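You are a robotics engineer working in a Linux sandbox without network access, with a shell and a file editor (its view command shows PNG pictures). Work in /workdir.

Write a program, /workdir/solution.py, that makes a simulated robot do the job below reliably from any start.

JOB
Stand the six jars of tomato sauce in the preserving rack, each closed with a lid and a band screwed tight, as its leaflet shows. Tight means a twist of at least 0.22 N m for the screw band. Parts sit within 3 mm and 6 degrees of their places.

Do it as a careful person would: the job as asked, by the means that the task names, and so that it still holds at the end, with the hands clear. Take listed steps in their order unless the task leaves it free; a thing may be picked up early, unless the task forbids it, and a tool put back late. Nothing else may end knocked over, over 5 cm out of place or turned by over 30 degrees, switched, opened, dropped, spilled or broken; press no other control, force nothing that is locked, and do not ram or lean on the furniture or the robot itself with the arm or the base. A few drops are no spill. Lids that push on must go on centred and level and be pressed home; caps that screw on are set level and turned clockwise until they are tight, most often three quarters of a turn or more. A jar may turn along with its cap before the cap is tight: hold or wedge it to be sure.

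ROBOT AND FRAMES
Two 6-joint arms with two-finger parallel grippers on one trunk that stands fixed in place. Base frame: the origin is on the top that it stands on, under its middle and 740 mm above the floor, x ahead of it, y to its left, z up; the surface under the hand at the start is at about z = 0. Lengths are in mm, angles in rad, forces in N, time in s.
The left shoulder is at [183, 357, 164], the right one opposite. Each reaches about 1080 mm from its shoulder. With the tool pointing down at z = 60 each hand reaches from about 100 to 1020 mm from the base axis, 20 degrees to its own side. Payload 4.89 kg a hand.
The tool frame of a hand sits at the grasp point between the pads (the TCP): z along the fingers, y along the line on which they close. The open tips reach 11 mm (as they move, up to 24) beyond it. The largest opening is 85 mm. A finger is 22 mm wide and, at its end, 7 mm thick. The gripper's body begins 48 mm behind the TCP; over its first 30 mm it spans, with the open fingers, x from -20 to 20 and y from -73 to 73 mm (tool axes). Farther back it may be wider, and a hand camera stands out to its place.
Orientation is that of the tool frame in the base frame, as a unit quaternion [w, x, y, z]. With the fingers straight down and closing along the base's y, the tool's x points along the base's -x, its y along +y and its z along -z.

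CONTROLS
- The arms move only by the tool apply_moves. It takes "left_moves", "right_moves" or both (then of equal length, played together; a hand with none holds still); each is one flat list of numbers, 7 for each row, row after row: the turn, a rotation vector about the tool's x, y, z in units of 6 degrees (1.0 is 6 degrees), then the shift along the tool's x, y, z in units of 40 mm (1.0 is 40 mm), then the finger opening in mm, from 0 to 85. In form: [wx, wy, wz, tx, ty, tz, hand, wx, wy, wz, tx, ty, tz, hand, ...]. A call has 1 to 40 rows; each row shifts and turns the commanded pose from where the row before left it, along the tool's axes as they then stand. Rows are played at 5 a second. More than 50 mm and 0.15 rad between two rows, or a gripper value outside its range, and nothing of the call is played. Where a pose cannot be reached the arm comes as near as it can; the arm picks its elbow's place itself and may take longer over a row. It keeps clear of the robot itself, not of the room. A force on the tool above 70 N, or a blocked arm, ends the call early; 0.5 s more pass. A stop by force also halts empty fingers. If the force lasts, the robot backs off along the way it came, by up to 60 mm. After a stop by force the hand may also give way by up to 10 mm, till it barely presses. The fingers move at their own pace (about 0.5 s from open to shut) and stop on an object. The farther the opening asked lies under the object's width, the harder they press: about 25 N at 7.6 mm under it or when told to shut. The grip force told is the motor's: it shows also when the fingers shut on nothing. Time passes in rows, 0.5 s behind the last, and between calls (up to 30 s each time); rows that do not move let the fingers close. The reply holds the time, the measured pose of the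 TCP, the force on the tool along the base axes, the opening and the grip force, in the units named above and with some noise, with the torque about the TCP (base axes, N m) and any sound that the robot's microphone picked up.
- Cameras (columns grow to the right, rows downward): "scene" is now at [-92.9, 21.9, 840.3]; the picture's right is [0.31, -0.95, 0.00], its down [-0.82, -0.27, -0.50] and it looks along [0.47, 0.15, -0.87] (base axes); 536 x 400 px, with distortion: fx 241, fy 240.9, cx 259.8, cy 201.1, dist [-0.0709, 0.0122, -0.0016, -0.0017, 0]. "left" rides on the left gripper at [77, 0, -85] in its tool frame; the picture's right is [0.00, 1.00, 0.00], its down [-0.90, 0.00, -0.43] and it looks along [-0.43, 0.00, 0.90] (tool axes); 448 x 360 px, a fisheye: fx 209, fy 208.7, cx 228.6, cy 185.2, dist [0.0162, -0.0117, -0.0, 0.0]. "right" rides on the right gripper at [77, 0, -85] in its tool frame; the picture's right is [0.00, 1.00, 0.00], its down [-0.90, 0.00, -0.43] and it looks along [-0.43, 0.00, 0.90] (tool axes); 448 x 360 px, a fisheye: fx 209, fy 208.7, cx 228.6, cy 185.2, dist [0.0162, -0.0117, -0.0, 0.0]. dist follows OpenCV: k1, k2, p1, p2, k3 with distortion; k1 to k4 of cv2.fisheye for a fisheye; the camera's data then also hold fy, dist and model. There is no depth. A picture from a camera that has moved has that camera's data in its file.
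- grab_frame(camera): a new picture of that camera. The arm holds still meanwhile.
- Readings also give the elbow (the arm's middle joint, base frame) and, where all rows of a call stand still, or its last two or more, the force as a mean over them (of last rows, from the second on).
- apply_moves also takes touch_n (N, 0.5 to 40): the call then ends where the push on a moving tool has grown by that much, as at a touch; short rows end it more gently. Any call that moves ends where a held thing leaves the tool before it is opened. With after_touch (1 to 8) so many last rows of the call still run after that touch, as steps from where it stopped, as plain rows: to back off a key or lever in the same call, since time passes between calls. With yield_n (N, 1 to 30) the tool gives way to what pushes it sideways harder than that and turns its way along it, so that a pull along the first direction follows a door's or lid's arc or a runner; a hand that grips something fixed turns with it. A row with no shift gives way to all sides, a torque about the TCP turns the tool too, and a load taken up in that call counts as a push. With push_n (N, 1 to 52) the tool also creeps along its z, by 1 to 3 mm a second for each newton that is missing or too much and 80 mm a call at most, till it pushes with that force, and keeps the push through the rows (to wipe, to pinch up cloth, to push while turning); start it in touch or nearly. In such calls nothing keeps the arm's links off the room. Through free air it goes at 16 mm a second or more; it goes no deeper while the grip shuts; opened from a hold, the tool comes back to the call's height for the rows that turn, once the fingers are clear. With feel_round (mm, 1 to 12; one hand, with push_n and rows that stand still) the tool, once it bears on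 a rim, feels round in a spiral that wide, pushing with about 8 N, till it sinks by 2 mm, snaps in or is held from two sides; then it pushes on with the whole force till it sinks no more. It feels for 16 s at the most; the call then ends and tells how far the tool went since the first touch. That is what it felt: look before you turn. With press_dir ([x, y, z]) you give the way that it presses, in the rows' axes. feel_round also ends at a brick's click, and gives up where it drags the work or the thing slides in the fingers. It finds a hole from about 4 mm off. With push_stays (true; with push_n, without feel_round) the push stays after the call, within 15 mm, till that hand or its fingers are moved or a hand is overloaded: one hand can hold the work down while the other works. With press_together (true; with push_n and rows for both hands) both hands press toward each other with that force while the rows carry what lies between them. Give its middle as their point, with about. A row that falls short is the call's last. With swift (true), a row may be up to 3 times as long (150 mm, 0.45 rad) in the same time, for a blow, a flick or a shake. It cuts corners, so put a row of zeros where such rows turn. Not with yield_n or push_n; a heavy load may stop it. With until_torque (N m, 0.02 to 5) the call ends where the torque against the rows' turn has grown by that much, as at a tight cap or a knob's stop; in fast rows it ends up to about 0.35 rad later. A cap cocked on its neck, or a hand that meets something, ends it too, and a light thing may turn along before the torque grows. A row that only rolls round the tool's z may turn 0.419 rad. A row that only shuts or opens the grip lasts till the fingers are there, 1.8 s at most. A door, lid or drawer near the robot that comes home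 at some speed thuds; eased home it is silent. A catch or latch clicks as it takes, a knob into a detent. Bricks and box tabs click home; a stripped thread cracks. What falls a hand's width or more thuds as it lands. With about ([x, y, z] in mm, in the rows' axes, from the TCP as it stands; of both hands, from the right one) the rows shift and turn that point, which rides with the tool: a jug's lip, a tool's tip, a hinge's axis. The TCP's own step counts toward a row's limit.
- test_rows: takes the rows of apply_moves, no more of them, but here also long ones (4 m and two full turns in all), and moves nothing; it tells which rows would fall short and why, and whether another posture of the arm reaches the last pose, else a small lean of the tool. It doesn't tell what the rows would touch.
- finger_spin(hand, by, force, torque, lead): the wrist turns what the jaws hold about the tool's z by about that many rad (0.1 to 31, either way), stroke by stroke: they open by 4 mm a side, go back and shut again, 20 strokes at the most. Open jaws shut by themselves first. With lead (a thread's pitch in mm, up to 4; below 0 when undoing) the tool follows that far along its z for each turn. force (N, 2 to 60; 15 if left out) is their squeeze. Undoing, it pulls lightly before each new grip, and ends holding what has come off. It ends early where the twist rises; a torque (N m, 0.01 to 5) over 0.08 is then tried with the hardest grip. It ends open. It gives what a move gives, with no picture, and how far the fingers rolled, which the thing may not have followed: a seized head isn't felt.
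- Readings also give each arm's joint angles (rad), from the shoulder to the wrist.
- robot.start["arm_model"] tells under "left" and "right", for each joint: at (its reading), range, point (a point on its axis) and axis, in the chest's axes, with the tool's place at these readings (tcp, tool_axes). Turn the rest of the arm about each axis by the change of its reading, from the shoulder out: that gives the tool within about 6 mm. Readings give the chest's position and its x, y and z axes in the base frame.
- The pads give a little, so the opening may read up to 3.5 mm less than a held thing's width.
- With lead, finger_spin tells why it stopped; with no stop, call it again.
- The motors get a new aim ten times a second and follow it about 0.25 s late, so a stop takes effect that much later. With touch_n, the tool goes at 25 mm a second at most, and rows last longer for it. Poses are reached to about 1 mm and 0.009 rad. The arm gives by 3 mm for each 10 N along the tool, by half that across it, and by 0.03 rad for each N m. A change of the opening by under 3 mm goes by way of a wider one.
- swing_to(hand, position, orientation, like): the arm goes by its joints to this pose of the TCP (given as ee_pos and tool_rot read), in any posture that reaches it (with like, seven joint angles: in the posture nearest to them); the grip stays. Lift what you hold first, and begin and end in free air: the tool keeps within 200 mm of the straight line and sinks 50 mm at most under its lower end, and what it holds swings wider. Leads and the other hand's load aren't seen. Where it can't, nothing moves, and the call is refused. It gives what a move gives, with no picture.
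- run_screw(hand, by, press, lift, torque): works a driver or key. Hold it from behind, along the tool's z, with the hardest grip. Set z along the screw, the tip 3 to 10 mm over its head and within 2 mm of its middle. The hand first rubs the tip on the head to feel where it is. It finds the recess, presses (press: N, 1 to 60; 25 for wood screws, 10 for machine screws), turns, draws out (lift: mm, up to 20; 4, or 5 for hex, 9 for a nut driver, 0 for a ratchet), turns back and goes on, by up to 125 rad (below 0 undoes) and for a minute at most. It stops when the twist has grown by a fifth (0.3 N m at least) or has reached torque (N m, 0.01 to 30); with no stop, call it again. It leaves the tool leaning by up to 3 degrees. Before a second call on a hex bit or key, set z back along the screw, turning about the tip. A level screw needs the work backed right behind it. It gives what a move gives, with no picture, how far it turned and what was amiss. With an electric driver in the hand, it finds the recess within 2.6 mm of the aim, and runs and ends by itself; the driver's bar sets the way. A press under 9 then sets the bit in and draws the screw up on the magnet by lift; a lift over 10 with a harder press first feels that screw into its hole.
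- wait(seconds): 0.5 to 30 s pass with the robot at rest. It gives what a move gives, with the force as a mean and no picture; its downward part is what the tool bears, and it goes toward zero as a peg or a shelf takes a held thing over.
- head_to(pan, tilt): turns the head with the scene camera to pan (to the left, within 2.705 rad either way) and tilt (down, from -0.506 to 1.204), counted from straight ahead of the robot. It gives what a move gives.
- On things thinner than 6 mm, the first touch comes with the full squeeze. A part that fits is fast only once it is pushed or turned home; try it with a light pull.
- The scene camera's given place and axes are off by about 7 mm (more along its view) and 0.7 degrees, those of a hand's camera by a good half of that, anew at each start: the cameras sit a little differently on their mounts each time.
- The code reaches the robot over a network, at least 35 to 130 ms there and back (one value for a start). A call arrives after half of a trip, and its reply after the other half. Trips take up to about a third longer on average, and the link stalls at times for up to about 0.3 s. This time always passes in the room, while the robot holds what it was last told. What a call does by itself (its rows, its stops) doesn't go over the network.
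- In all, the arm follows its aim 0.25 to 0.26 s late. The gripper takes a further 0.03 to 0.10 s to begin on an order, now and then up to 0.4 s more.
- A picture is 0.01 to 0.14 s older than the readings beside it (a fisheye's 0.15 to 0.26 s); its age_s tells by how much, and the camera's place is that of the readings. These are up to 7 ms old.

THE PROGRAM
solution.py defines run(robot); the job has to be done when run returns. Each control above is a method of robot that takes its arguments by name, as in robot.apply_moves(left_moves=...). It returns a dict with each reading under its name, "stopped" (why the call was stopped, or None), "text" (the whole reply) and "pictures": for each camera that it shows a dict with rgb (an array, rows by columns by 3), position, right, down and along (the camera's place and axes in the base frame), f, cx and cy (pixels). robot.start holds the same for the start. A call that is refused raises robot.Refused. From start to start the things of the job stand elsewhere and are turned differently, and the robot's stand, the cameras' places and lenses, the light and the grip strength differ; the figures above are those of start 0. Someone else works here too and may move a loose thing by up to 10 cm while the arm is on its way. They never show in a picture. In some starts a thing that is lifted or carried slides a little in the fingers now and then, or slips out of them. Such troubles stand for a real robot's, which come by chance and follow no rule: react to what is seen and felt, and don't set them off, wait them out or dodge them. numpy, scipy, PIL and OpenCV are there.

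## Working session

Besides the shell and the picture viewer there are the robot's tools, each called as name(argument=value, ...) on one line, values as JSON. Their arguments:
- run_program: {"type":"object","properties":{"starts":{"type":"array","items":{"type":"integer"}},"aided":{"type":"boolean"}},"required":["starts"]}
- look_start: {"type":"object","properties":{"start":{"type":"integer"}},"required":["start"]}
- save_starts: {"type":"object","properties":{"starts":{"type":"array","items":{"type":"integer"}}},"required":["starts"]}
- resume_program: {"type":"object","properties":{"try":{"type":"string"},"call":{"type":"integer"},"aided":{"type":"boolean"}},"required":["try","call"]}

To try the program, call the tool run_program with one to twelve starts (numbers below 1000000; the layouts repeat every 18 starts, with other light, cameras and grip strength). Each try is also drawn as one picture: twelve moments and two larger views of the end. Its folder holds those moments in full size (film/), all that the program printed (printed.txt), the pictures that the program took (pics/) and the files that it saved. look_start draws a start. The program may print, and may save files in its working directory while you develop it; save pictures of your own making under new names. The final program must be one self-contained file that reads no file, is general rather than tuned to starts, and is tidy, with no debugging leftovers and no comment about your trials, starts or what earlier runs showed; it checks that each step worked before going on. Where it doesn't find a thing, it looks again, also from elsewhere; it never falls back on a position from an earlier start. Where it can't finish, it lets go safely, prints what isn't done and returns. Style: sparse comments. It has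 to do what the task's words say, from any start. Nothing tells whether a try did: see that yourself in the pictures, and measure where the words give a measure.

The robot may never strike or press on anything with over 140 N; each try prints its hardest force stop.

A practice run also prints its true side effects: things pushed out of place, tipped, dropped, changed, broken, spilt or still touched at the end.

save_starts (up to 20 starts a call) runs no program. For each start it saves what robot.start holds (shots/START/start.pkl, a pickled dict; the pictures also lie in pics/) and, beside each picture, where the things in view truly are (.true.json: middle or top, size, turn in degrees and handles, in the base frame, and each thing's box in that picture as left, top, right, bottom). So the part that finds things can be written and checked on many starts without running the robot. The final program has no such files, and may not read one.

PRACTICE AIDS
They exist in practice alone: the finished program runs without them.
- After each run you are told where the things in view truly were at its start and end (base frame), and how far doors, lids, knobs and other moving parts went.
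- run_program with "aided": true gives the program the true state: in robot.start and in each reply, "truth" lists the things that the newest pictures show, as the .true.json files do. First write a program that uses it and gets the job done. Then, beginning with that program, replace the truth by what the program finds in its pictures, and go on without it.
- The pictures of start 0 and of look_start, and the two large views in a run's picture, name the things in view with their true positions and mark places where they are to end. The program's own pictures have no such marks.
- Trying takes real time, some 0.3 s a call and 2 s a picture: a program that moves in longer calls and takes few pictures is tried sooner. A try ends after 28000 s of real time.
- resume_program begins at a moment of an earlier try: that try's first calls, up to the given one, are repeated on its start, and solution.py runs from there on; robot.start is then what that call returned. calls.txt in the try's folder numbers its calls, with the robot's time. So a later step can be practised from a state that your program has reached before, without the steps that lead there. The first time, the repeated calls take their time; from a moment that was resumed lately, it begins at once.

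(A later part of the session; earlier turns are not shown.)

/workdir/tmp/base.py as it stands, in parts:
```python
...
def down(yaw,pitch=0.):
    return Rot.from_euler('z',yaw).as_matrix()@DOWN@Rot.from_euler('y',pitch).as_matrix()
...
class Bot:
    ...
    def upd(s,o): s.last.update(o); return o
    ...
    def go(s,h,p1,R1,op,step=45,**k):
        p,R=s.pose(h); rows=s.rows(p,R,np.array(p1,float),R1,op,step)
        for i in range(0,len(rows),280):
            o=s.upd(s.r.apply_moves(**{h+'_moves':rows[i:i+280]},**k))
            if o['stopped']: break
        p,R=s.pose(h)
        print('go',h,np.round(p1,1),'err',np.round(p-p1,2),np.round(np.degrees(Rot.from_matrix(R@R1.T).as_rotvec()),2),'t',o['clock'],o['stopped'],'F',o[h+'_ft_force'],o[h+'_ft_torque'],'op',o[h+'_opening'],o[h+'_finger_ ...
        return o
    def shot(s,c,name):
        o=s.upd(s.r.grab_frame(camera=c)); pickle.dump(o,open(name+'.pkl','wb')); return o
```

View /workdir/tmp/m1.png

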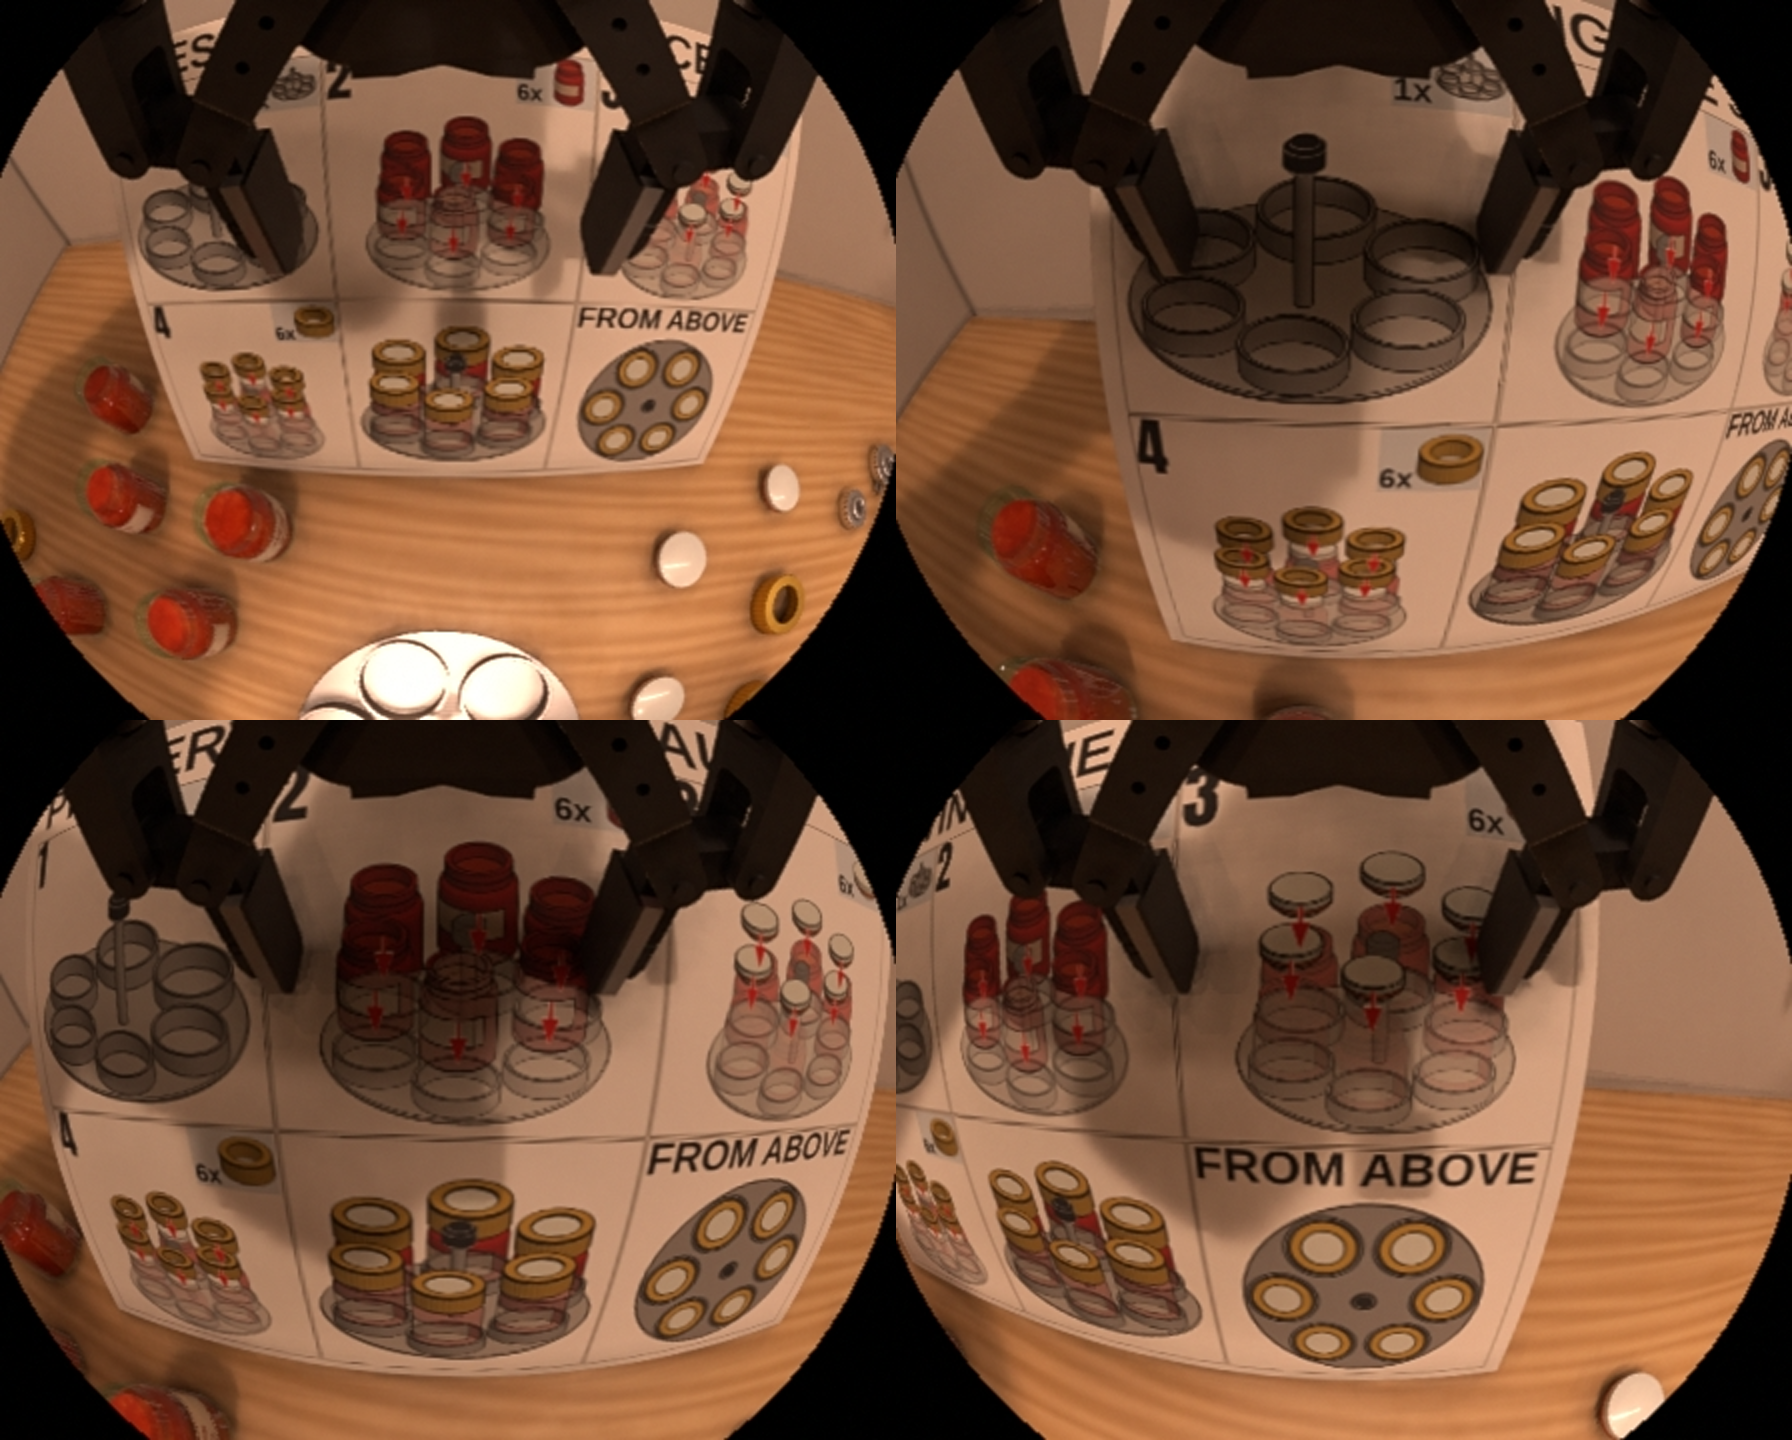

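View /workdir/tmp/m2.png

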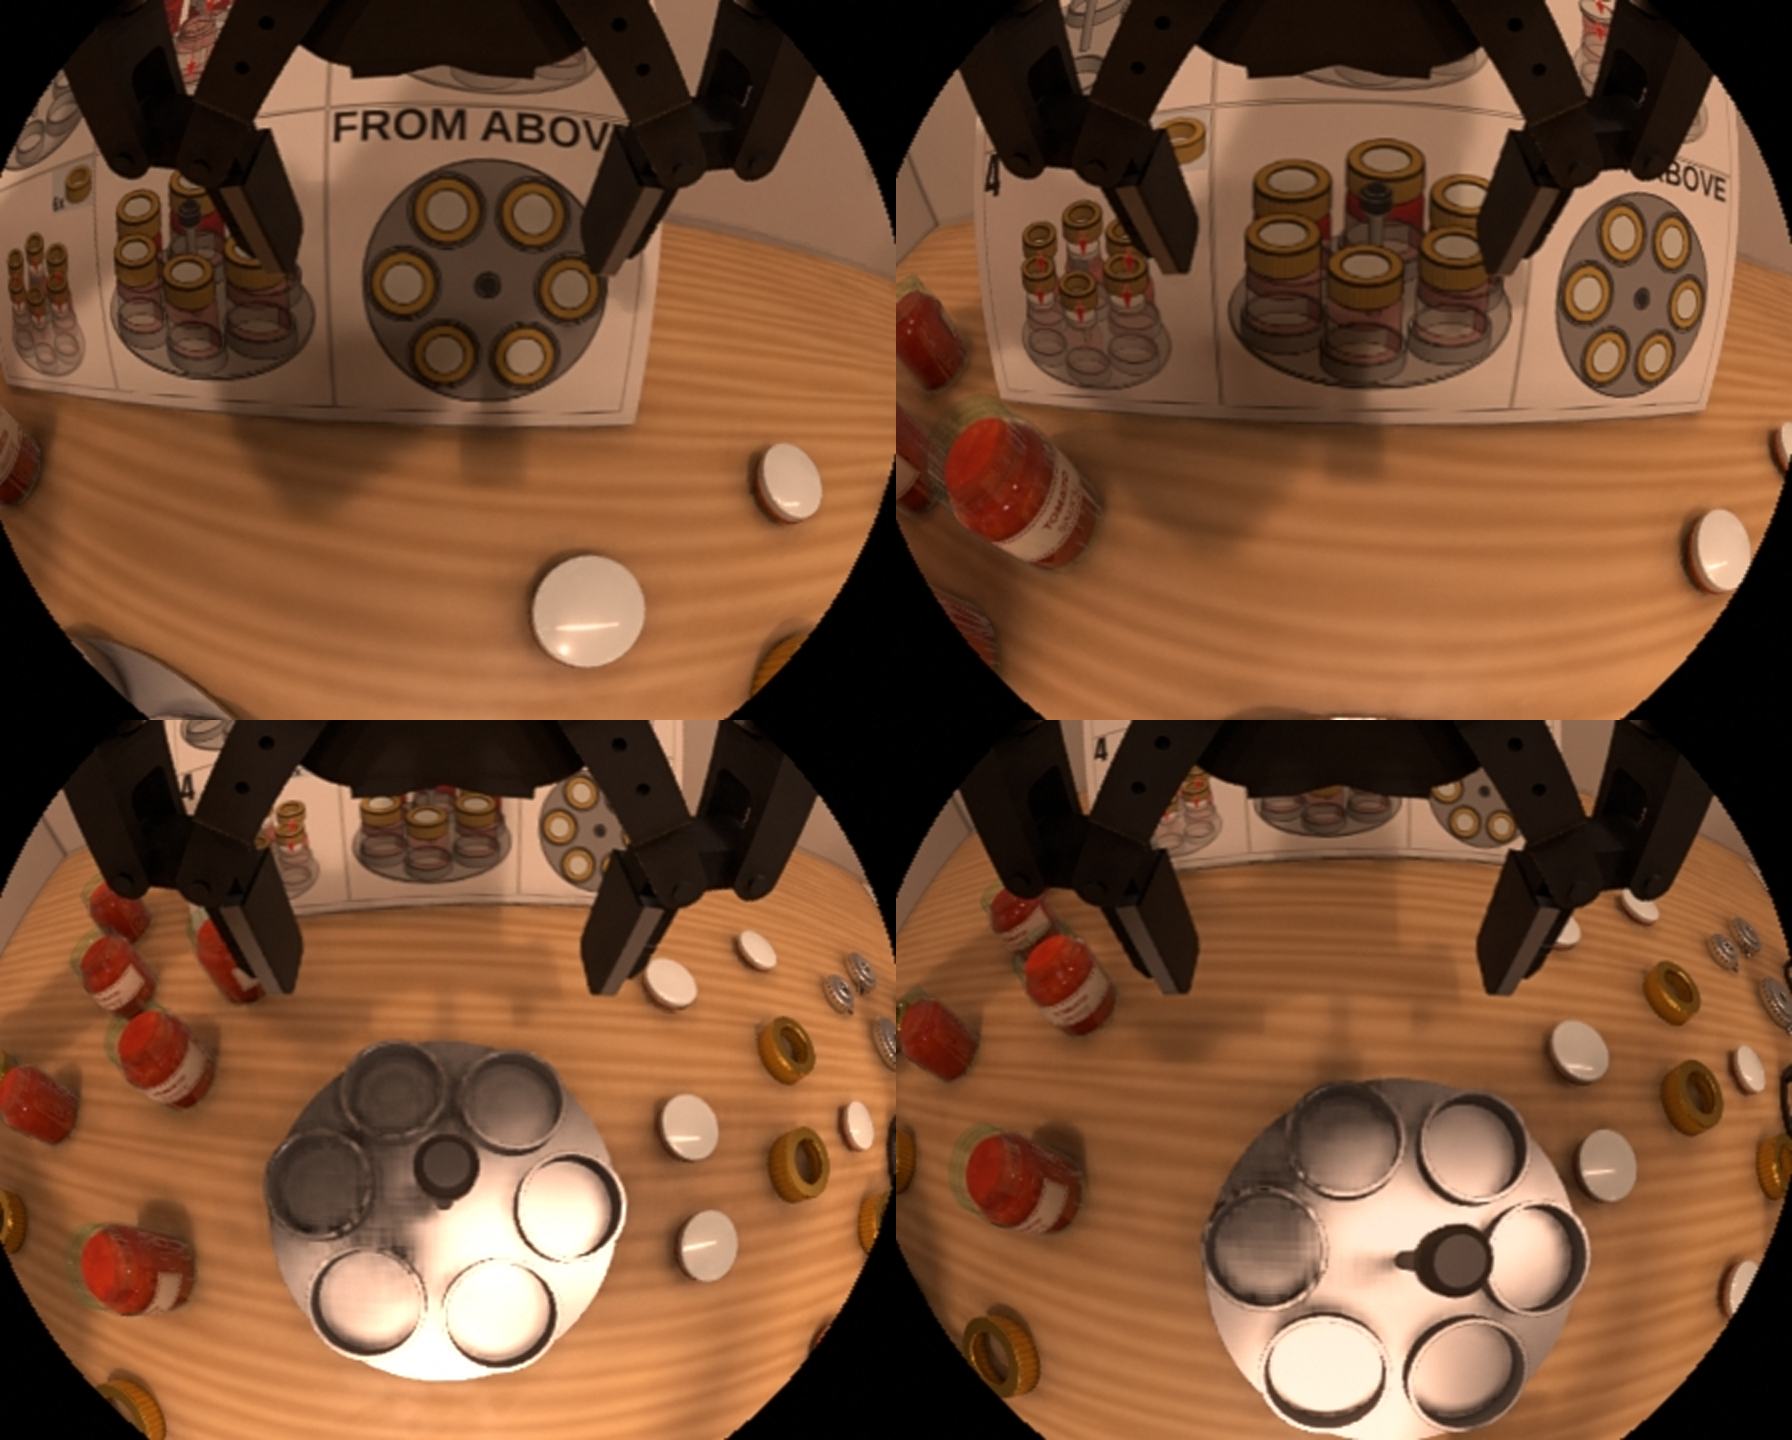

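View /workdir/tmp/m3.png

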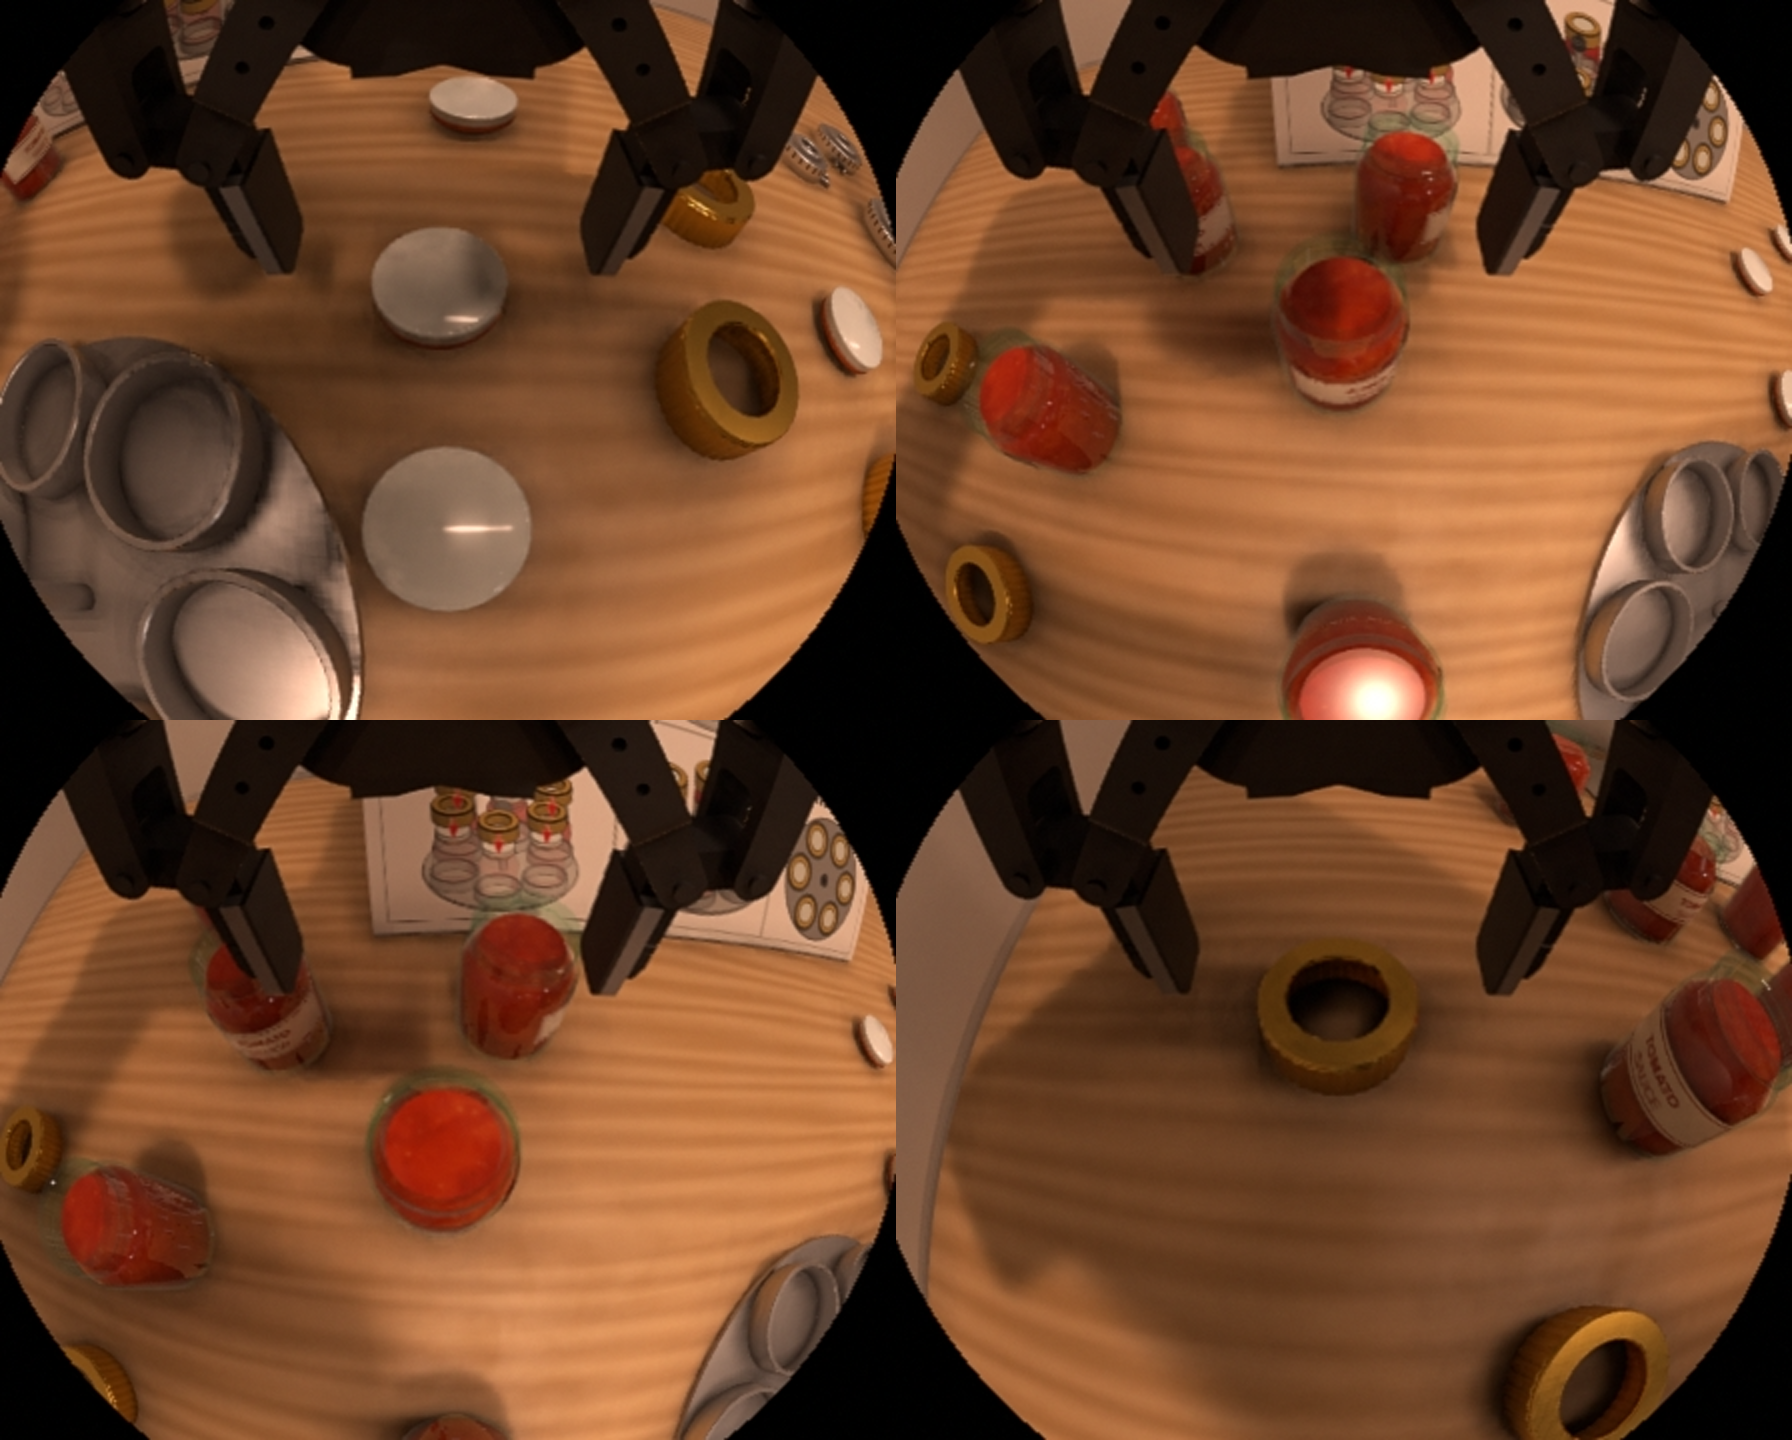

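```bash
cd /workdir; python3 - <<'E'
import pickle
for n in ['a6','a7','a8']:
    o=pickle.load(open(f'runs/002_start4/{n}.pkl','rb'))
    print(n,o['taken'],[(t['name'][:6],t['centre']) for t in (o['truth'] if isinstance(o['truth'],list) else o['truth']['things'])][:20]); print({k:v for k,v in o['pictures']['left'].items() if k!='rgb'})
print(o['truth'][0])
E
cat tmp/base.py > solution.py; cat >> solution.py <<'E'
def run(robot):
    b=Bot(robot)
    def still(h,op=85,n=2):
        o=b.upd(robot.apply_moves(**{h+'_moves':[0,0,0,0,0,0,op]*n})); print('  still',o[h+'_ee_pos'],o[h+'_tool_rot'],o[h+'_joint angles'],o['clock'])
    def wait(h):
        o=b.upd(robot.wait(seconds=0.5)); print('  wait',o[h+'_ee_pos'],o[h+'_tool_rot'],o['clock'])
    b.go('left',[400,300,300],down(0),85)
    wait('left');wait('left');still('left');still('left');still('left')
    for k in range(4): b.go('left',[400,300,300],down(0),85)
    for k in range(6):
        o=b.upd(robot.apply_moves(left_moves=[0,0,0,0,0.5/40,0,85])); print(' step',o['left_ee_pos'],o['left_tool_rot'])
    for k in range(6):
        o=b.upd(robot.apply_moves(left_moves=[0,0,0,0,-0.5/40,0,85])); print(' step',o['left_ee_pos'],o['left_tool_rot'])
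    o=robot.test_rows(left_moves=[0,0,0,8,0,0,85]); print(o)
    o=robot.test_rows(left_moves=[0,0,0,0,-18,0,85]); print(o)
    o=robot.test_rows(left_moves=[0,0,0,0,-6,0,85,0,0,0,9,0,0,85]); print(o)
    o=robot.test_rows(left_moves=[0,0,0,0,0,9,85]); print(o)
    o=robot.test_rows(left_moves=[0,0,-40,0,0,0,85]); print(o)
    # grippers seen by each other
    b.go('left',[330,120,300],down(0),85)
    b.go('right',[420,-200,330],down(0),85)
    b.go('right',[330,-40,380],down(np.pi/2,-1.1),85); wait('right'); b.shot('right','g0')
    b.go('left',[330,120,300],down(np.pi/2),52); wait('left'); b.shot('right','g1')
    b.go('left',[330,120,300],down(np.pi/2),85); wait('left'); b.shot('right','g2')
    b.go('left',[330,120,300],down(0),52); wait('left'); b.shot('right','g3')
    b.go('left',[330,420,300],down(0),85)
    b.go('right',[420,-300,330],down(0),85)
    # lid in the left hand, shown to the right
    b.go('left',[420,-91,200],down(0),60)
    b.go('left',[420,-91,30],down(0),60); wait('left'); b.shot('left','l0')
    b.go('left',[420,-91,27],down(0),30); wait('left'); b.shot('left','l1')
    b.go('left',[330,120,300],down(0),30); b.go('left',[330,120,300],down(np.pi/2),30)
    b.go('right',[330,10,300],down(np.pi/2,-1.1),85); wait('right'); b.shot('right','l2')
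    b.go('right',[330,40,240],down(np.pi/2,-1.5),85); wait('right'); b.shot('right','l3')
    b.go('right',[330,-100,300],down(np.pi/2,-1.1),85)
    b.go('right',[420,-300,330],down(0),85)
    b.go('left',[420,-91,200],down(0),30)
    b.go('left',[420,-91,27],down(0),30); b.go('left',[420,-91,27],down(0),60);b.go('left',[420,-91,200],down(0),60)
    b.go('left',[346,256,200],down(0),70)
    b.go('left',[346,256,60],down(0),70); wait('left'); b.shot('left','j0')
    b.go('left',[346,256,60],down(0),35); wait('left'); b.shot('left','j1')
    b.go('left',[346,256,200],down(0),35);wait('left');print(b.last['left_ft_force'])
    b.go('left',[330,120,300],down(np.pi/2),35)
    b.go('right',[330,10,290],down(np.pi/2,-1.1),85); wait('right'); b.shot('right','j2')
    b.go('right',[330,40,230],down(np.pi/2,-1.5),85); wait('right'); b.shot('right','j3')
    b.go('right',[330,-100,300],down(np.pi/2,-1.1),85)
    b.go('left',[346,256,200],down(0),35);b.go('left',[346,256,61],down(0),35);b.go('left',[346,256,60],down(0),70);b.go('left',[346,256,200],down(0),70)
    b.go('left',[340,510,200],down(0),70)
    b.go('left',[340,510,26],down(0),70);b.go('left',[340,510,26],down(0),35); wait('left'); b.shot('left','b1')
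    b.go('left',[340,510,200],down(0),35)
    b.go('left',[330,120,300],down(np.pi/2),35)
    b.go('right',[330,10,300],down(np.pi/2,-1.1),85); wait('right'); b.shot('right','b2')
    b.go('right',[330,40,230],down(np.pi/2,-1.6),85); wait('right'); b.shot('right','b3')
E
```

```text
a6  [('preser', [249.0, 70.0, 52.0]), ('sauce ', [216.0, 250.0, 35.0]), ('jar li', [469.0, -209.0, 8.0]), ('sauce ', [346.0, 256.0, 35.0]), ('jar li', [233.0, -76.0, 8.0]), ('sauce ', [428.0, 223.0, 35.0]), ('jar li', [308.0, -74.0, 8.0]), ('sauce ', [310.0, 386.0, 35.0]), ('jar li', [127.0, -200.0, 8.0]), ('sauce ', [504.0, 383.0, 35.0]), ('jar li', [296.0, -270.0, 8.0]), ('sauce ', [422.0, 338.0, 35.0]), ('jar li', [420.0, -91.0, 8.0]), ('screw ', [213.0, 434.0, 11.0]), ('screw ', [106.0, 278.0, 11.0]), ('screw ', [340.0, 510.0, 11.0])]
{'position': array([243.4,  80.6, 235.2]), 'right': array([-0.0012,  1.    ,  0.0031]), 'down': array([ 9.060e-01, -2.000e-04,  4.234e-01]), 'along': array([ 0.4234,  0.0033, -0.906 ]), 'f': 209.0, 'cx': 228.6, 'cy': 185.2, 'fy': 208.7, 'dist': array([ 0.0162, -0.0117, -0.    ,  0.    ]), 'model': 'fisheye', 'age_s': 0.189}
a7  [('preser', [193.0, 47.0, 52.0]), ('sauce ', [216.0, 250.0, 35.0]), ('jar li', [469.0, -209.0, 8.0]), ('sauce ', [346.0, 256.0, 35.0]), ('jar li', [233.0, -76.0, 8.0]), ('sauce ', [428.0, 223.0, 35.0]), ('jar li', [308.0, -74.0, 8.0]), ('sauce ', [310.0, 386.0, 35.0]), ('jar li', [127.0, -200.0, 8.0]), ('sauce ', [504.0, 383.0, 35.0]), ('jar li', [296.0, -270.0, 8.0]), ('sauce ', [422.0, 338.0, 35.0]), ('jar li', [420.0, -91.0, 8.0]), ('screw ', [213.0, 434.0, 11.0]), ('screw ', [106.0, 278.0, 11.0]), ('screw ', [340.0, 510.0, 11.0])]
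{'position': array([195.7,  81.1, 219.4]), 'right': array([-0.0019,  1.    , -0.0036]), 'down': array([0.902 , 0.0032, 0.4316]), 'along': array([ 0.4316, -0.0024, -0.902 ]), 'f': 209.0, 'cx': 228.6, 'cy': 185.2, 'fy': 208.7, 'dist': array([ 0.0162, -0.0117, -0.    ,  0.    ]), 'model': 'fisheye', 'age_s': 0.183}
a8  [('preser', [193.0, 47.0, 52.0]), ('sauce ', [216.0, 250.0, 35.0]), ('jar li', [469.0, -209.0, 8.0]), ('sauce ', [346.0, 256.0, 35.0]), ('jar li', [233.0, -76.0, 8.0]), ('sauce ', [428.0, 223.0, 35.0]), ('jar li', [308.0, -74.0, 8.0]), ('sauce ', [310.0, 386.0, 35.0]), ('jar li', [127.0, -200.0, 8.0]), ('sauce ', [504.0, 383.0, 35.0]), ('jar li', [296.0, -270.0, 8.0]), ('sauce ', [422.0, 338.0, 35.0]), ('jar li', [420.0, -91.0, 8.0]), ('screw ', [213.0, 434.0, 11.0]), ('screw ', [106.0, 278.0, 11.0]), ('screw ', [209.0, -279.0, 11.0])]
{'position': array([231.6, -74.5, 122.7]), 'right': array([-0.0019,  1.    , -0.0029]), 'down': array([0.9006, 0.003 , 0.4346]), 'along': array([ 0.4346, -0.0019, -0.9006]), 'f': 209.0, 'cx': 228.6, 'cy': 185.2, 'fy': 208.7, 'dist': array([ 0.0162, -0.0117, -0.    ,  0.    ]), 'model': 'fisheye', 'age_s': 0.19}
{'name': 'preserving rack', 'centre': [193.0, 47.0, 52.0], 'size': [202.0, 202.0, 103.0], 'yaw': -94.0, 'tilt': 0, 'foot_top_z': [0.0, 103.0]}
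```

run_program(starts=[4], aided=true)

```text
start 4: the program ran to its end; ended at 121 s after 98 calls; force stops 0; side effects: cn band2 is still touched; picture: runs/003_start4/film.png
truly, at the start (base frame, mm): preserving rack middle [272.0, 79.0, 52.0], turned -95.0 degrees; sauce jar middle [216.0, 250.0, 35.0], turned -67.0 degrees; jar lid middle [469.0, -209.0, 8.0], turned -90.0 degrees; sauce jar middle [346.0, 256.0, 35.0], turned -59.0 degrees; jar lid middle [233.0, -76.0, 8.0], turned -55.0 degrees; sauce jar middle [428.0, 223.0, 35.0], turned 3.0 degrees; jar lid middle [308.0, -74.0, 8.0], turned 108.0 degrees; sauce jar middle [310.0, 386.0, 35.0], turned -173.0 degrees; jar lid middle [127.0, -200.0, 8.0], turned 149.0 degrees; sauce jar middle [504.0, 383.0, 35.0], turned 103.0 degrees; jar lid middle [296.0, -270.0, 8.0], turned 111.0 degrees; sauce jar middle [422.0, 338.0, 35.0], turned -77.0 degrees; jar lid middle [420.0, -91.0, 8.0], turned 154.0 degrees; screw band middle [213.0, 434.0, 11.0], turned 104.0 degrees; screw band middle [106.0, 278.0, 11.0], turned 102.0 degrees; screw band middle [340.0, 510.0, 11.0], turned -39.0 degrees
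truly, at the end (base frame, mm): preserving rack middle [272.0, 79.0, 52.0], turned -95.0 degrees; sauce jar middle [216.0, 250.0, 35.0], turned -67.0 degrees; sauce jar middle [346.0, 255.0, 35.0], turned -57.0 degrees; jar lid middle [233.0, -76.0, 8.0], turned -55.0 degrees; sauce jar middle [428.0, 223.0, 35.0], turned 3.0 degrees; jar lid middle [308.0, -74.0, 8.0], turned 108.0 degrees; sauce jar middle [310.0, 386.0, 35.0], turned -173.0 degrees; jar lid middle [127.0, -200.0, 8.0], turned 149.0 degrees; sauce jar middle [504.0, 383.0, 35.0], turned 103.0 degrees; jar lid middle [296.0, -270.0, 8.0], turned 111.0 degrees; sauce jar middle [422.0, 338.0, 35.0], turned -77.0 degrees; jar lid middle [420.0, -91.0, 8.0], turned 154.0 degrees; screw band middle [213.0, 434.0, 11.0], turned 104.0 degrees; screw band middle [106.0, 278.0, 11.0], turned 102.0 degrees; screw band middle [331.0, 120.0, 283.0], turned 51.0 degrees; screw band middle [209.0, -279.0, 11.0], turned -173.0 degrees
None F [-0.1, 0.7, -2.5] [-0.02, -0.02, -0.03] op 51.3 34.2 pics []
  wait [345.7, 256.2, 199.1] [0.0, 0.0, 1.0, -0.003] 87.2
[0.2, -0.2, -2.0]
go left [330 120 300] err [-0.5  0.5 -0.9] [ 0.24 -0.24  0.  ] t 90.2 None F [-0.9, 0.0, -2.2] [-0.02, 0.0, 0.04] op 51.3 34.3 pics []
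go right [330  10 290] err [-0.4  0.1  1.4] [-0.03  0.21  0.13] t 93.5 None F [-0.5, -1.1, 0.3] [-0.01, -0.02, 0.0] op 85.3 0.1 pics []
  wait [329.8, 9.9, 291.2] [0.368, -0.602, 0.603, 0.373] 94.6
go right [330  40 230] err [ 0.5  0.2 -0.2] [-0.36 -0.06 -0.06] t 96.0 None F [-0.2, 0.9, 0.0] [-0.02, -0.03, -0.04] op 85.3 0.0 pics []
  wait [330.3, 40.2, 229.6] [-0.482, 0.518, -0.518, -0.481] 97.1
go right [ 330 -100  300] err [ 0.1 -0.2  0.4] [ 0.38 -0.3  -0.28] t 99.1 None F [0.3, -0.1, 0.9] [0.03, 0.02, -0.01] op 85.3 0.0 pics []
go left [346 256 200] err [ 0.5 -0.6 -0.8] [ 0.23 -0.11 -0.11] t 102.0 None F [-0.4, 0.3, -1.3] [0.01, 0.0, 0.01] op 51.3 33.6 pics []
go left [346 256  61] err [-1.1 -0.8  2.6] [-0.34  0.23  0.  ] t 103.5 None F [-0.6, 1.6, 6.6] [-0.01, 0.03, -0.06] op 51.3 33.2 pics []
go left [346 256  60] err [ 0.5  0.2 -3. ] [0.11 0.34 0.  ] t 104.3 None F [-0.3, 0.4, -0.6] [0.03, -0.01, -0.02] op 70.3 0.0 pics []
go left [346 256 200] err [-0.7  0.1  0.8] [ 0.11 -0.23  0.  ] t 105.7 None F [0.1, 0.1, -0.4] [0.0, 0.0, 0.01] op 70.3 0.1 pics []
go left [340 510 200] err [-2.5 -1.  -0.5] [-0.34 -0.34  0.  ] t 107.4 None F [-0.1, -0.2, -0.6] [0.01, 0.01, 0.01] op 70.3 0.0 pics []
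go left [340 510  26] err [-0.1  1.3  0.2] [0.23 0.34 0.  ] t 108.8 None F [-0.3, -0.2, 0.6] [-0.04, 0.01, 0.06] op 70.3 0.0 pics []
go left [340 510  26] err [ 0.5 -0.2 -0.2] [-0.11  0.    0.  ] t 110.1 None F [0.0, -0.9, -0.5] [0.03, -0.01, 0.01] op 51.0 34.3 pics []
  wait [340.4, 509.8, 25.8] [-0.001, 0.0, 1.0, -0.001] 111.2
go left [340 510 200] err [-0.9  0.3 -0.4] [-0.23  0.11  0.  ] t 112.6 None F [0.1, -0.9, -0.5] [-0.01, 0.04, -0.01] op 51.0 33.9 pics []
go left [330 120 300] err [ 0.4 -0.9 -2.9] [ 0.16 -0.    0.08] t 115.7 None F [-0.7, -0.7, 0.5] [0.01, 0.02, -0.02] op 51.0 33.5 pics []
go right [330  10 300] err [-0.6  0.3 -0.2] [-0.57  0.11 -0.03] t 117.0 None F [-0.9, -0.6, 0.1] [-0.05, -0.03, -0.02] op 85.3 0.1 pics []
  wait [329.3, 10.2, 299.7] [0.368, -0.603, 0.605, 0.368] 118.0
go right [330  40 230] err [ 0.1  0.5 -0.5] [-0.18 -0.12  0.23] t 119.7 None F [-0.2, -1.1, 0.3] [0.0, -0.01, 0.01] op 85.3 0.1 pics []
  wait [330.3, 40.4, 229.7] [0.506, -0.495, 0.491, 0.508] 120.7
```

```bash
cd /workdir; cut -c1-420 runs/003_start4/printed.txt | head -64
```

```text
go left [400 300 300] err [-1.3 -0.9  0.1] [-0.34 -0.23  0.  ] t 1.8 None F [0.6, -0.1, 0.4] [0.0, 0.02, -0.02] op 85.1 0.1 pics []
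  wait [398.7, 299.0, 300.0] [0.0, 0.0, 1.0, 0.0] 2.8
  wait [398.7, 299.0, 300.0] [0.0, 0.0, 1.0, 0.0] 3.9
  still [398.7, 299.0, 300.0] [0.0, 0.0, 1.0, 0.0] [-0.038, -0.38, 0.0, 1.993, 1.613, 1.571, -0.038] 4.8
  still [398.7, 299.0, 300.0] [0.0, 0.0, 1.0, 0.0] [-0.038, -0.38, 0.0, 1.993, 1.613, 1.571, -0.038] 5.8
  still [398.7, 299.0, 300.0] [0.0, 0.0, 1.0, 0.0] [-0.038, -0.38, 0.0, 1.993, 1.613, 1.571, -0.038] 6.7
go left [400 300 300] err [0.2 0.1 0.3] [0. 0. 0.] t 7.5 None F [0.3, -0.2, -1.1] [-0.01, -0.02, -0.03] op 85.1 0.1 pics []
go left [400 300 300] err [0.2 0.1 0.4] [0. 0. 0.] t 8.2 None F [0.1, -0.6, -0.6] [-0.02, -0.01, 0.0] op 85.1 0.1 pics []
go left [400 300 300] err [ 0.   0.  -0.8] [0. 0. 0.] t 9.0 None F [0.5, -0.5, 0.9] [-0.01, -0.02, 0.02] op 85.1 0.0 pics []
go left [400 300 300] err [0.1 0.1 0.5] [0. 0. 0.] t 9.7 None F [0.3, -0.3, -0.3] [-0.01, 0.01, 0.01] op 85.1 0.2 pics []
 step [400.1, 300.1, 300.4] [0.0, 0.0, 1.0, 0.0]
 step [400.9, 301.3, 300.3] [0.0, 0.0, 1.0, 0.0]
 step [400.9, 301.3, 300.3] [0.0, 0.0, 1.0, 0.0]
 step [400.6, 302.3, 300.4] [0.0, 0.0, 1.0, 0.0]
 step [400.5, 303.2, 300.4] [0.0, 0.0, 1.0, 0.0]
 step [400.5, 303.2, 300.4] [0.0, 0.0, 1.0, 0.0]
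 step [400.5, 303.2, 300.4] [0.0, 0.0, 1.0, 0.0]
 step [400.7, 302.3, 300.5] [0.0, 0.0, 1.0, 0.0]
 step [400.7, 302.3, 300.4] [0.0, 0.0, 1.0, 0.0]
 step [401.0, 301.3, 300.4] [0.0, 0.0, 1.0, 0.0]
 step [401.0, 301.3, 300.4] [0.0, 0.0, 1.0, 0.0]
 step [401.2, 300.4, 300.3] [0.0, 0.0, 1.0, 0.0]
{'stopped': None, 'text': "left hand would fall short: row 1 (row 1: the arm can't take that pose from this posture; short by 40.0 mm and 0.0 rad; no clear posture reaches the last pose from here; it does with the tool turned by [0.0, 0.262, 0.0] rad about the base axes)", 'left hand would fall short': "row 1 (row 1: the arm can't take that pose from this posture; short by 40.0 mm and 0.0 rad; no clear posture reache
{'stopped': None, 'text': 'left hand would fall short: row 1 (row 1: joint 3 at its end (1 is at the shoulder); short by 76.0 mm and 0.0 rad; no clear posture reaches the last pose from here; it does with the tool turned by [-0.524, 0.0, 0.0] rad about the base axes)', 'left hand would fall short': 'row 1 (row 1: joint 3 at its end (1 is at the shoulder); short by 76.0 mm and 0.0 rad; no clear posture reaches the las
{'stopped': None, 'text': 'every row is in reach', 'every row is in reach': '', 'truth': [{'name': 'preserving rack', 'centre': [272.0, 79.0, 52.0], 'size': [202.0, 202.0, 103.0], 'yaw': -95.0, 'tilt': 0, 'foot_top_z': [0.0, 103.0]}, {'name': 'sauce jar', 'centre': [216.0, 250.0, 35.0], 'size': [52.0, 52.0, 70.0], 'yaw': -67.0, 'tilt': 0, 'foot_top_z': [0.0, 70.0]}, {'name': 'jar lid', 'centre': [469.0, -209.0, 8.0],
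{'stopped': None, 'text': 'every row is in reach', 'every row is in reach': '', 'truth': [{'name': 'preserving rack', 'centre': [272.0, 79.0, 52.0], 'size': [202.0, 202.0, 103.0], 'yaw': -95.0, 'tilt': 0, 'foot_top_z': [0.0, 103.0]}, {'name': 'sauce jar', 'centre': [216.0, 250.0, 35.0], 'size': [52.0, 52.0, 70.0], 'yaw': -67.0, 'tilt': 0, 'foot_top_z': [0.0, 70.0]}, {'name': 'jar lid', 'centre': [469.0, -209.0, 8.0],
{'stopped': None, 'text': 'left hand would fall short: row 1 (row 1: joint 6 at its end (1 is at the shoulder); short by 2.0 mm and 1.065 rad; another posture of the arm reaches the last pose)', 'left hand would fall short': 'row 1 (row 1: joint 6 at its end (1 is at the shoulder); short by 2.0 mm and 1.065 rad; another posture of the arm reaches the last pose)', 'truth': [{'name': 'preserving rack', 'centre': [272.0
go left [330 120 300] err [-1.1 -0.4 -0.6] [ 0.34 -0.11  0.  ] t 20.6 None F [0.1, -0.7, -0.2] [0.01, -0.03, -0.03] op 85.1 0.1 pics []
go right [ 420 -200  330] err [-0.4 -1.2 -0.2] [0. 0. 0.] t 23.3 None F [0.5, -0.3, -0.1] [-0.02, 0.04, 0.0] op 85.3 0.1 pics []
go right [330 -40 380] err [0.8 1.1 0.6] [ 0.08  0.13 -0.21] t 27.6 None F [-0.4, 0.7, 0.5] [0.02, -0.02, 0.0] op 85.3 0.1 pics []
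  wait [330.7, -38.9, 380.6] [0.37, -0.601, 0.604, 0.37] 28.6
go left [330 120 300] err [0.1 0.1 0.9] [ 0.    0.16 -0.16] t 31.6 None F [-0.4, -0.5, 0.3] [0.02, -0.02, -0.02] op 52.3 0.0 pics []
  wait [330.4, 120.1, 300.8] [-0.001, -0.706, 0.708, 0.001] 32.7
go left [330 120 300] err [ 0.5  0.1 -0.4] [0.   0.16 0.32] t 33.5 None F [-0.3, -0.4, 0.0] [0.02, -0.03, 0.0] op 85.3 0.1 pics []
  wait [330.4, 120.1, 299.6] [0.001, 0.709, -0.705, -0.001] 34.5
go left [330 120 300] err [ 0.2  0.1 -0.2] [-0.11 -0.34 -0.34] t 37.5 None F [0.1, 1.2, -0.5] [0.0, 0.0, -0.01] op 52.6 0.1 pics []
  wait [330.2, 120.1, 299.8] [0.003, 0.002, 1.0, 0.0] 38.6
go left [330 420 300] err [-1.6 -1.1  1. ] [-0.11  0.   -0.23] t 40.8 None F [0.4, 0.2, 0.4] [-0.02, 0.0, -0.03] op 85.2 0.0 pics []
go right [ 420 -300  330] err [0.  1.2 0.6] [0.11 0.   0.46] t 44.3 None F [0.2, 0.4, -0.5] [-0.03, 0.01, -0.01] op 85.3 0.0 pics []
go left [420 -91 200] err [ 4.7  1.8 -1.1] [-0.23 -0.11  0.23] t 48.1 None F [-0.2, 0.1, -0.6] [-0.01, 0.03, -0.01] op 60.3 0.2 pics []
go left [420 -91  30] err [0.  0.2 0.8] [0.34 0.   0.  ] t 50.2 None F [0.1, 0.0, -0.6] [0.03, 0.0, -0.01] op 60.3 0.0 pics []
  wait [420.0, -90.8, 30.8] [0.0, 0.0, 1.0, 0.003] 51.2
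go left [420 -91  27] err [0.2 0.1 2.8] [-0.11 -0.11  0.  ] t 52.5 None F [-1.0, 1.7, 7.2] [0.11, 0.03, 0.02] op 42.6 33.6 pics []
  wait [420.3, -91.0, 29.7] [0.001, 0.0, 1.0, 0.0] 53.6
go left [330 120 300] err [-1.   0.2 -3. ] [-0.23 -0.11  0.  ] t 55.8 None F [-0.4, 1.1, -0.1] [0.01, 0.0, 0.01] op 42.6 33.8 pics []
go left [330 120 300] err [ 0.6  0.1 -0.9] [ 0.    0.   -0.16] t 58.8 None F [-0.1, -0.4, 0.6] [-0.01, 0.0, 0.0] op 42.6 34.1 pics []
go right [330  10 300] err [ 1.2 -0.7 -1.2] [-0.57 -0.16 -0.2 ] t 62.1 None F [0.0, -0.1, -0.5] [0.03, 0.0, -0.04] op 85.3 0.1 pics []
  wait [331.0, 9.6, 298.7] [0.369, -0.602, 0.605, 0.367] 63.2
go right [330  40 240] err [0.4 0.2 0.1] [-0.13 -0.4   0.07] t 64.6 None F [-0.2, -0.4, 1.0] [-0.03, 0.0, -0.02] op 85.3 0.0 pics []
  wait [330.4, 40.2, 240.0] [-0.483, 0.52, -0.515, -0.48] 65.7
go right [ 330 -100  300] err [-0.9  0.  -0.5] [ 0.56  0.38 -0.15] t 67.7 None F [-0.2, 0.1, 0.0] [0.01, -0.02, 0.0] op 85.3 0.1 pics []
go right [ 420 -300  330] err [1.3 0.4 1.4] [-0.34 -0.23  0.  ] t 71.0 None F [0.4, 1.1, -0.4] [-0.03, 0.0, -0.05] op 85.3 0.0 pics []
go left [420 -91 200] err [1.6 0.6 0. ] [0.34 0.11 0.46] t 74.0 None F [-0.3, 0.3, -0.8] [0.0, -0.02, 0.03] op 42.6 34.0 pics []
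go left [420 -91  27] err [ 0.6 -0.1  2.6] [0.   0.23 0.  ] t 75.3 None F [-0.5, 1.3, 7.8] [0.11, 0.07, 0.02] op 42.6 34.1 pics []
go left [420 -91  27] err [-0.7 -0.5 -2.3] [-0.34 -0.46  0.  ] t 76.1 None F [0.3, 0.3, 0.2] [0.02, 0.06, 0.0] op 60.3 0.0 pics []
go left [420 -91 200] err [ 0.3 -0.3 -0.6] [-0.23  0.    0.  ] t 77.6 None F [-0.2, -0.4, 0.8] [-0.02, -0.02, 0.05] op 60.3 0.1 pics []
go left [346 256 200] err [ 1.  -0.1  3.3] [-0.11  0.    0.  ] t 79.7 None F [0.1, 0.4, 0.0] [0.01, -0.01, 0.01] op 70.4 0.0 pics []
go left [346 256  60] err [-1.8  0.9  0.3] [0.46 0.23 0.  ] t 81.1 None F [0.6, -0.8, -0.7] [0.02, 0.02, 0.02] op 70.4 0.0 pics []
  wait [344.5, 256.9, 60.6] [-0.001, 0.0, 1.0, 0.003] 82.1
go left [346 256  60] err [0.6 0.3 0.4] [0.23 0.11 0.  ] t 83.4 None F [-0.9, -0.9, 2.3] [0.0, 0.03, -0.01] op 51.3 34.3 pics []
  wait [346.7, 256.3, 60.4] [-0.001, 0.0, 1.0, 0.002] 84.5
go left [346 256 200] err [-0.5  0.2 -1.2] [-0.34  0.    0.  ] t 86.2 None F [-0.1, 0.7, -2.5] [-0.02, -0.02, -0.03] op 51.3 34.2 pics []
  wait [345.7, 256.2, 199.1] [0.0, 0.0, 1.0, -0.003] 87.2
[0.2, -0.2, -2.0]
```

```bash
cd /workdir; grep -n "short" runs/003_start4/printed.txt | cut -c1-300 | head -0; python3 - <<'E'
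import pickle,cv2,numpy as np
def m(names,out,s=3):
    ims=[]
    for n in names:
        p=list(pickle.load(open(f'runs/003_start4/{n}.pkl','rb'))['pictures'].values())[0]
        im=cv2.rotate(p['rgb'],cv2.ROTATE_180)
        im=(255*(im/255.)**0.6).astype(np.uint8)
        im=cv2.resize(im[40:300,110:330],None,fx=2.2,fy=2.2,interpolation=cv2.INTER_CUBIC); cv2.putText(im,n,(5,25),0,1,(255,255,0),2); ims.append(im)
    cv2.imwrite(out,np.vstack([np.hstack(ims[:4]),np.hstack(ims[4:])])[...,::-1])
m(['g1','l2','l3','j2','j3','b2','b3','j1'],'tmp/m1.png')
E
```

```text
(no output)
```

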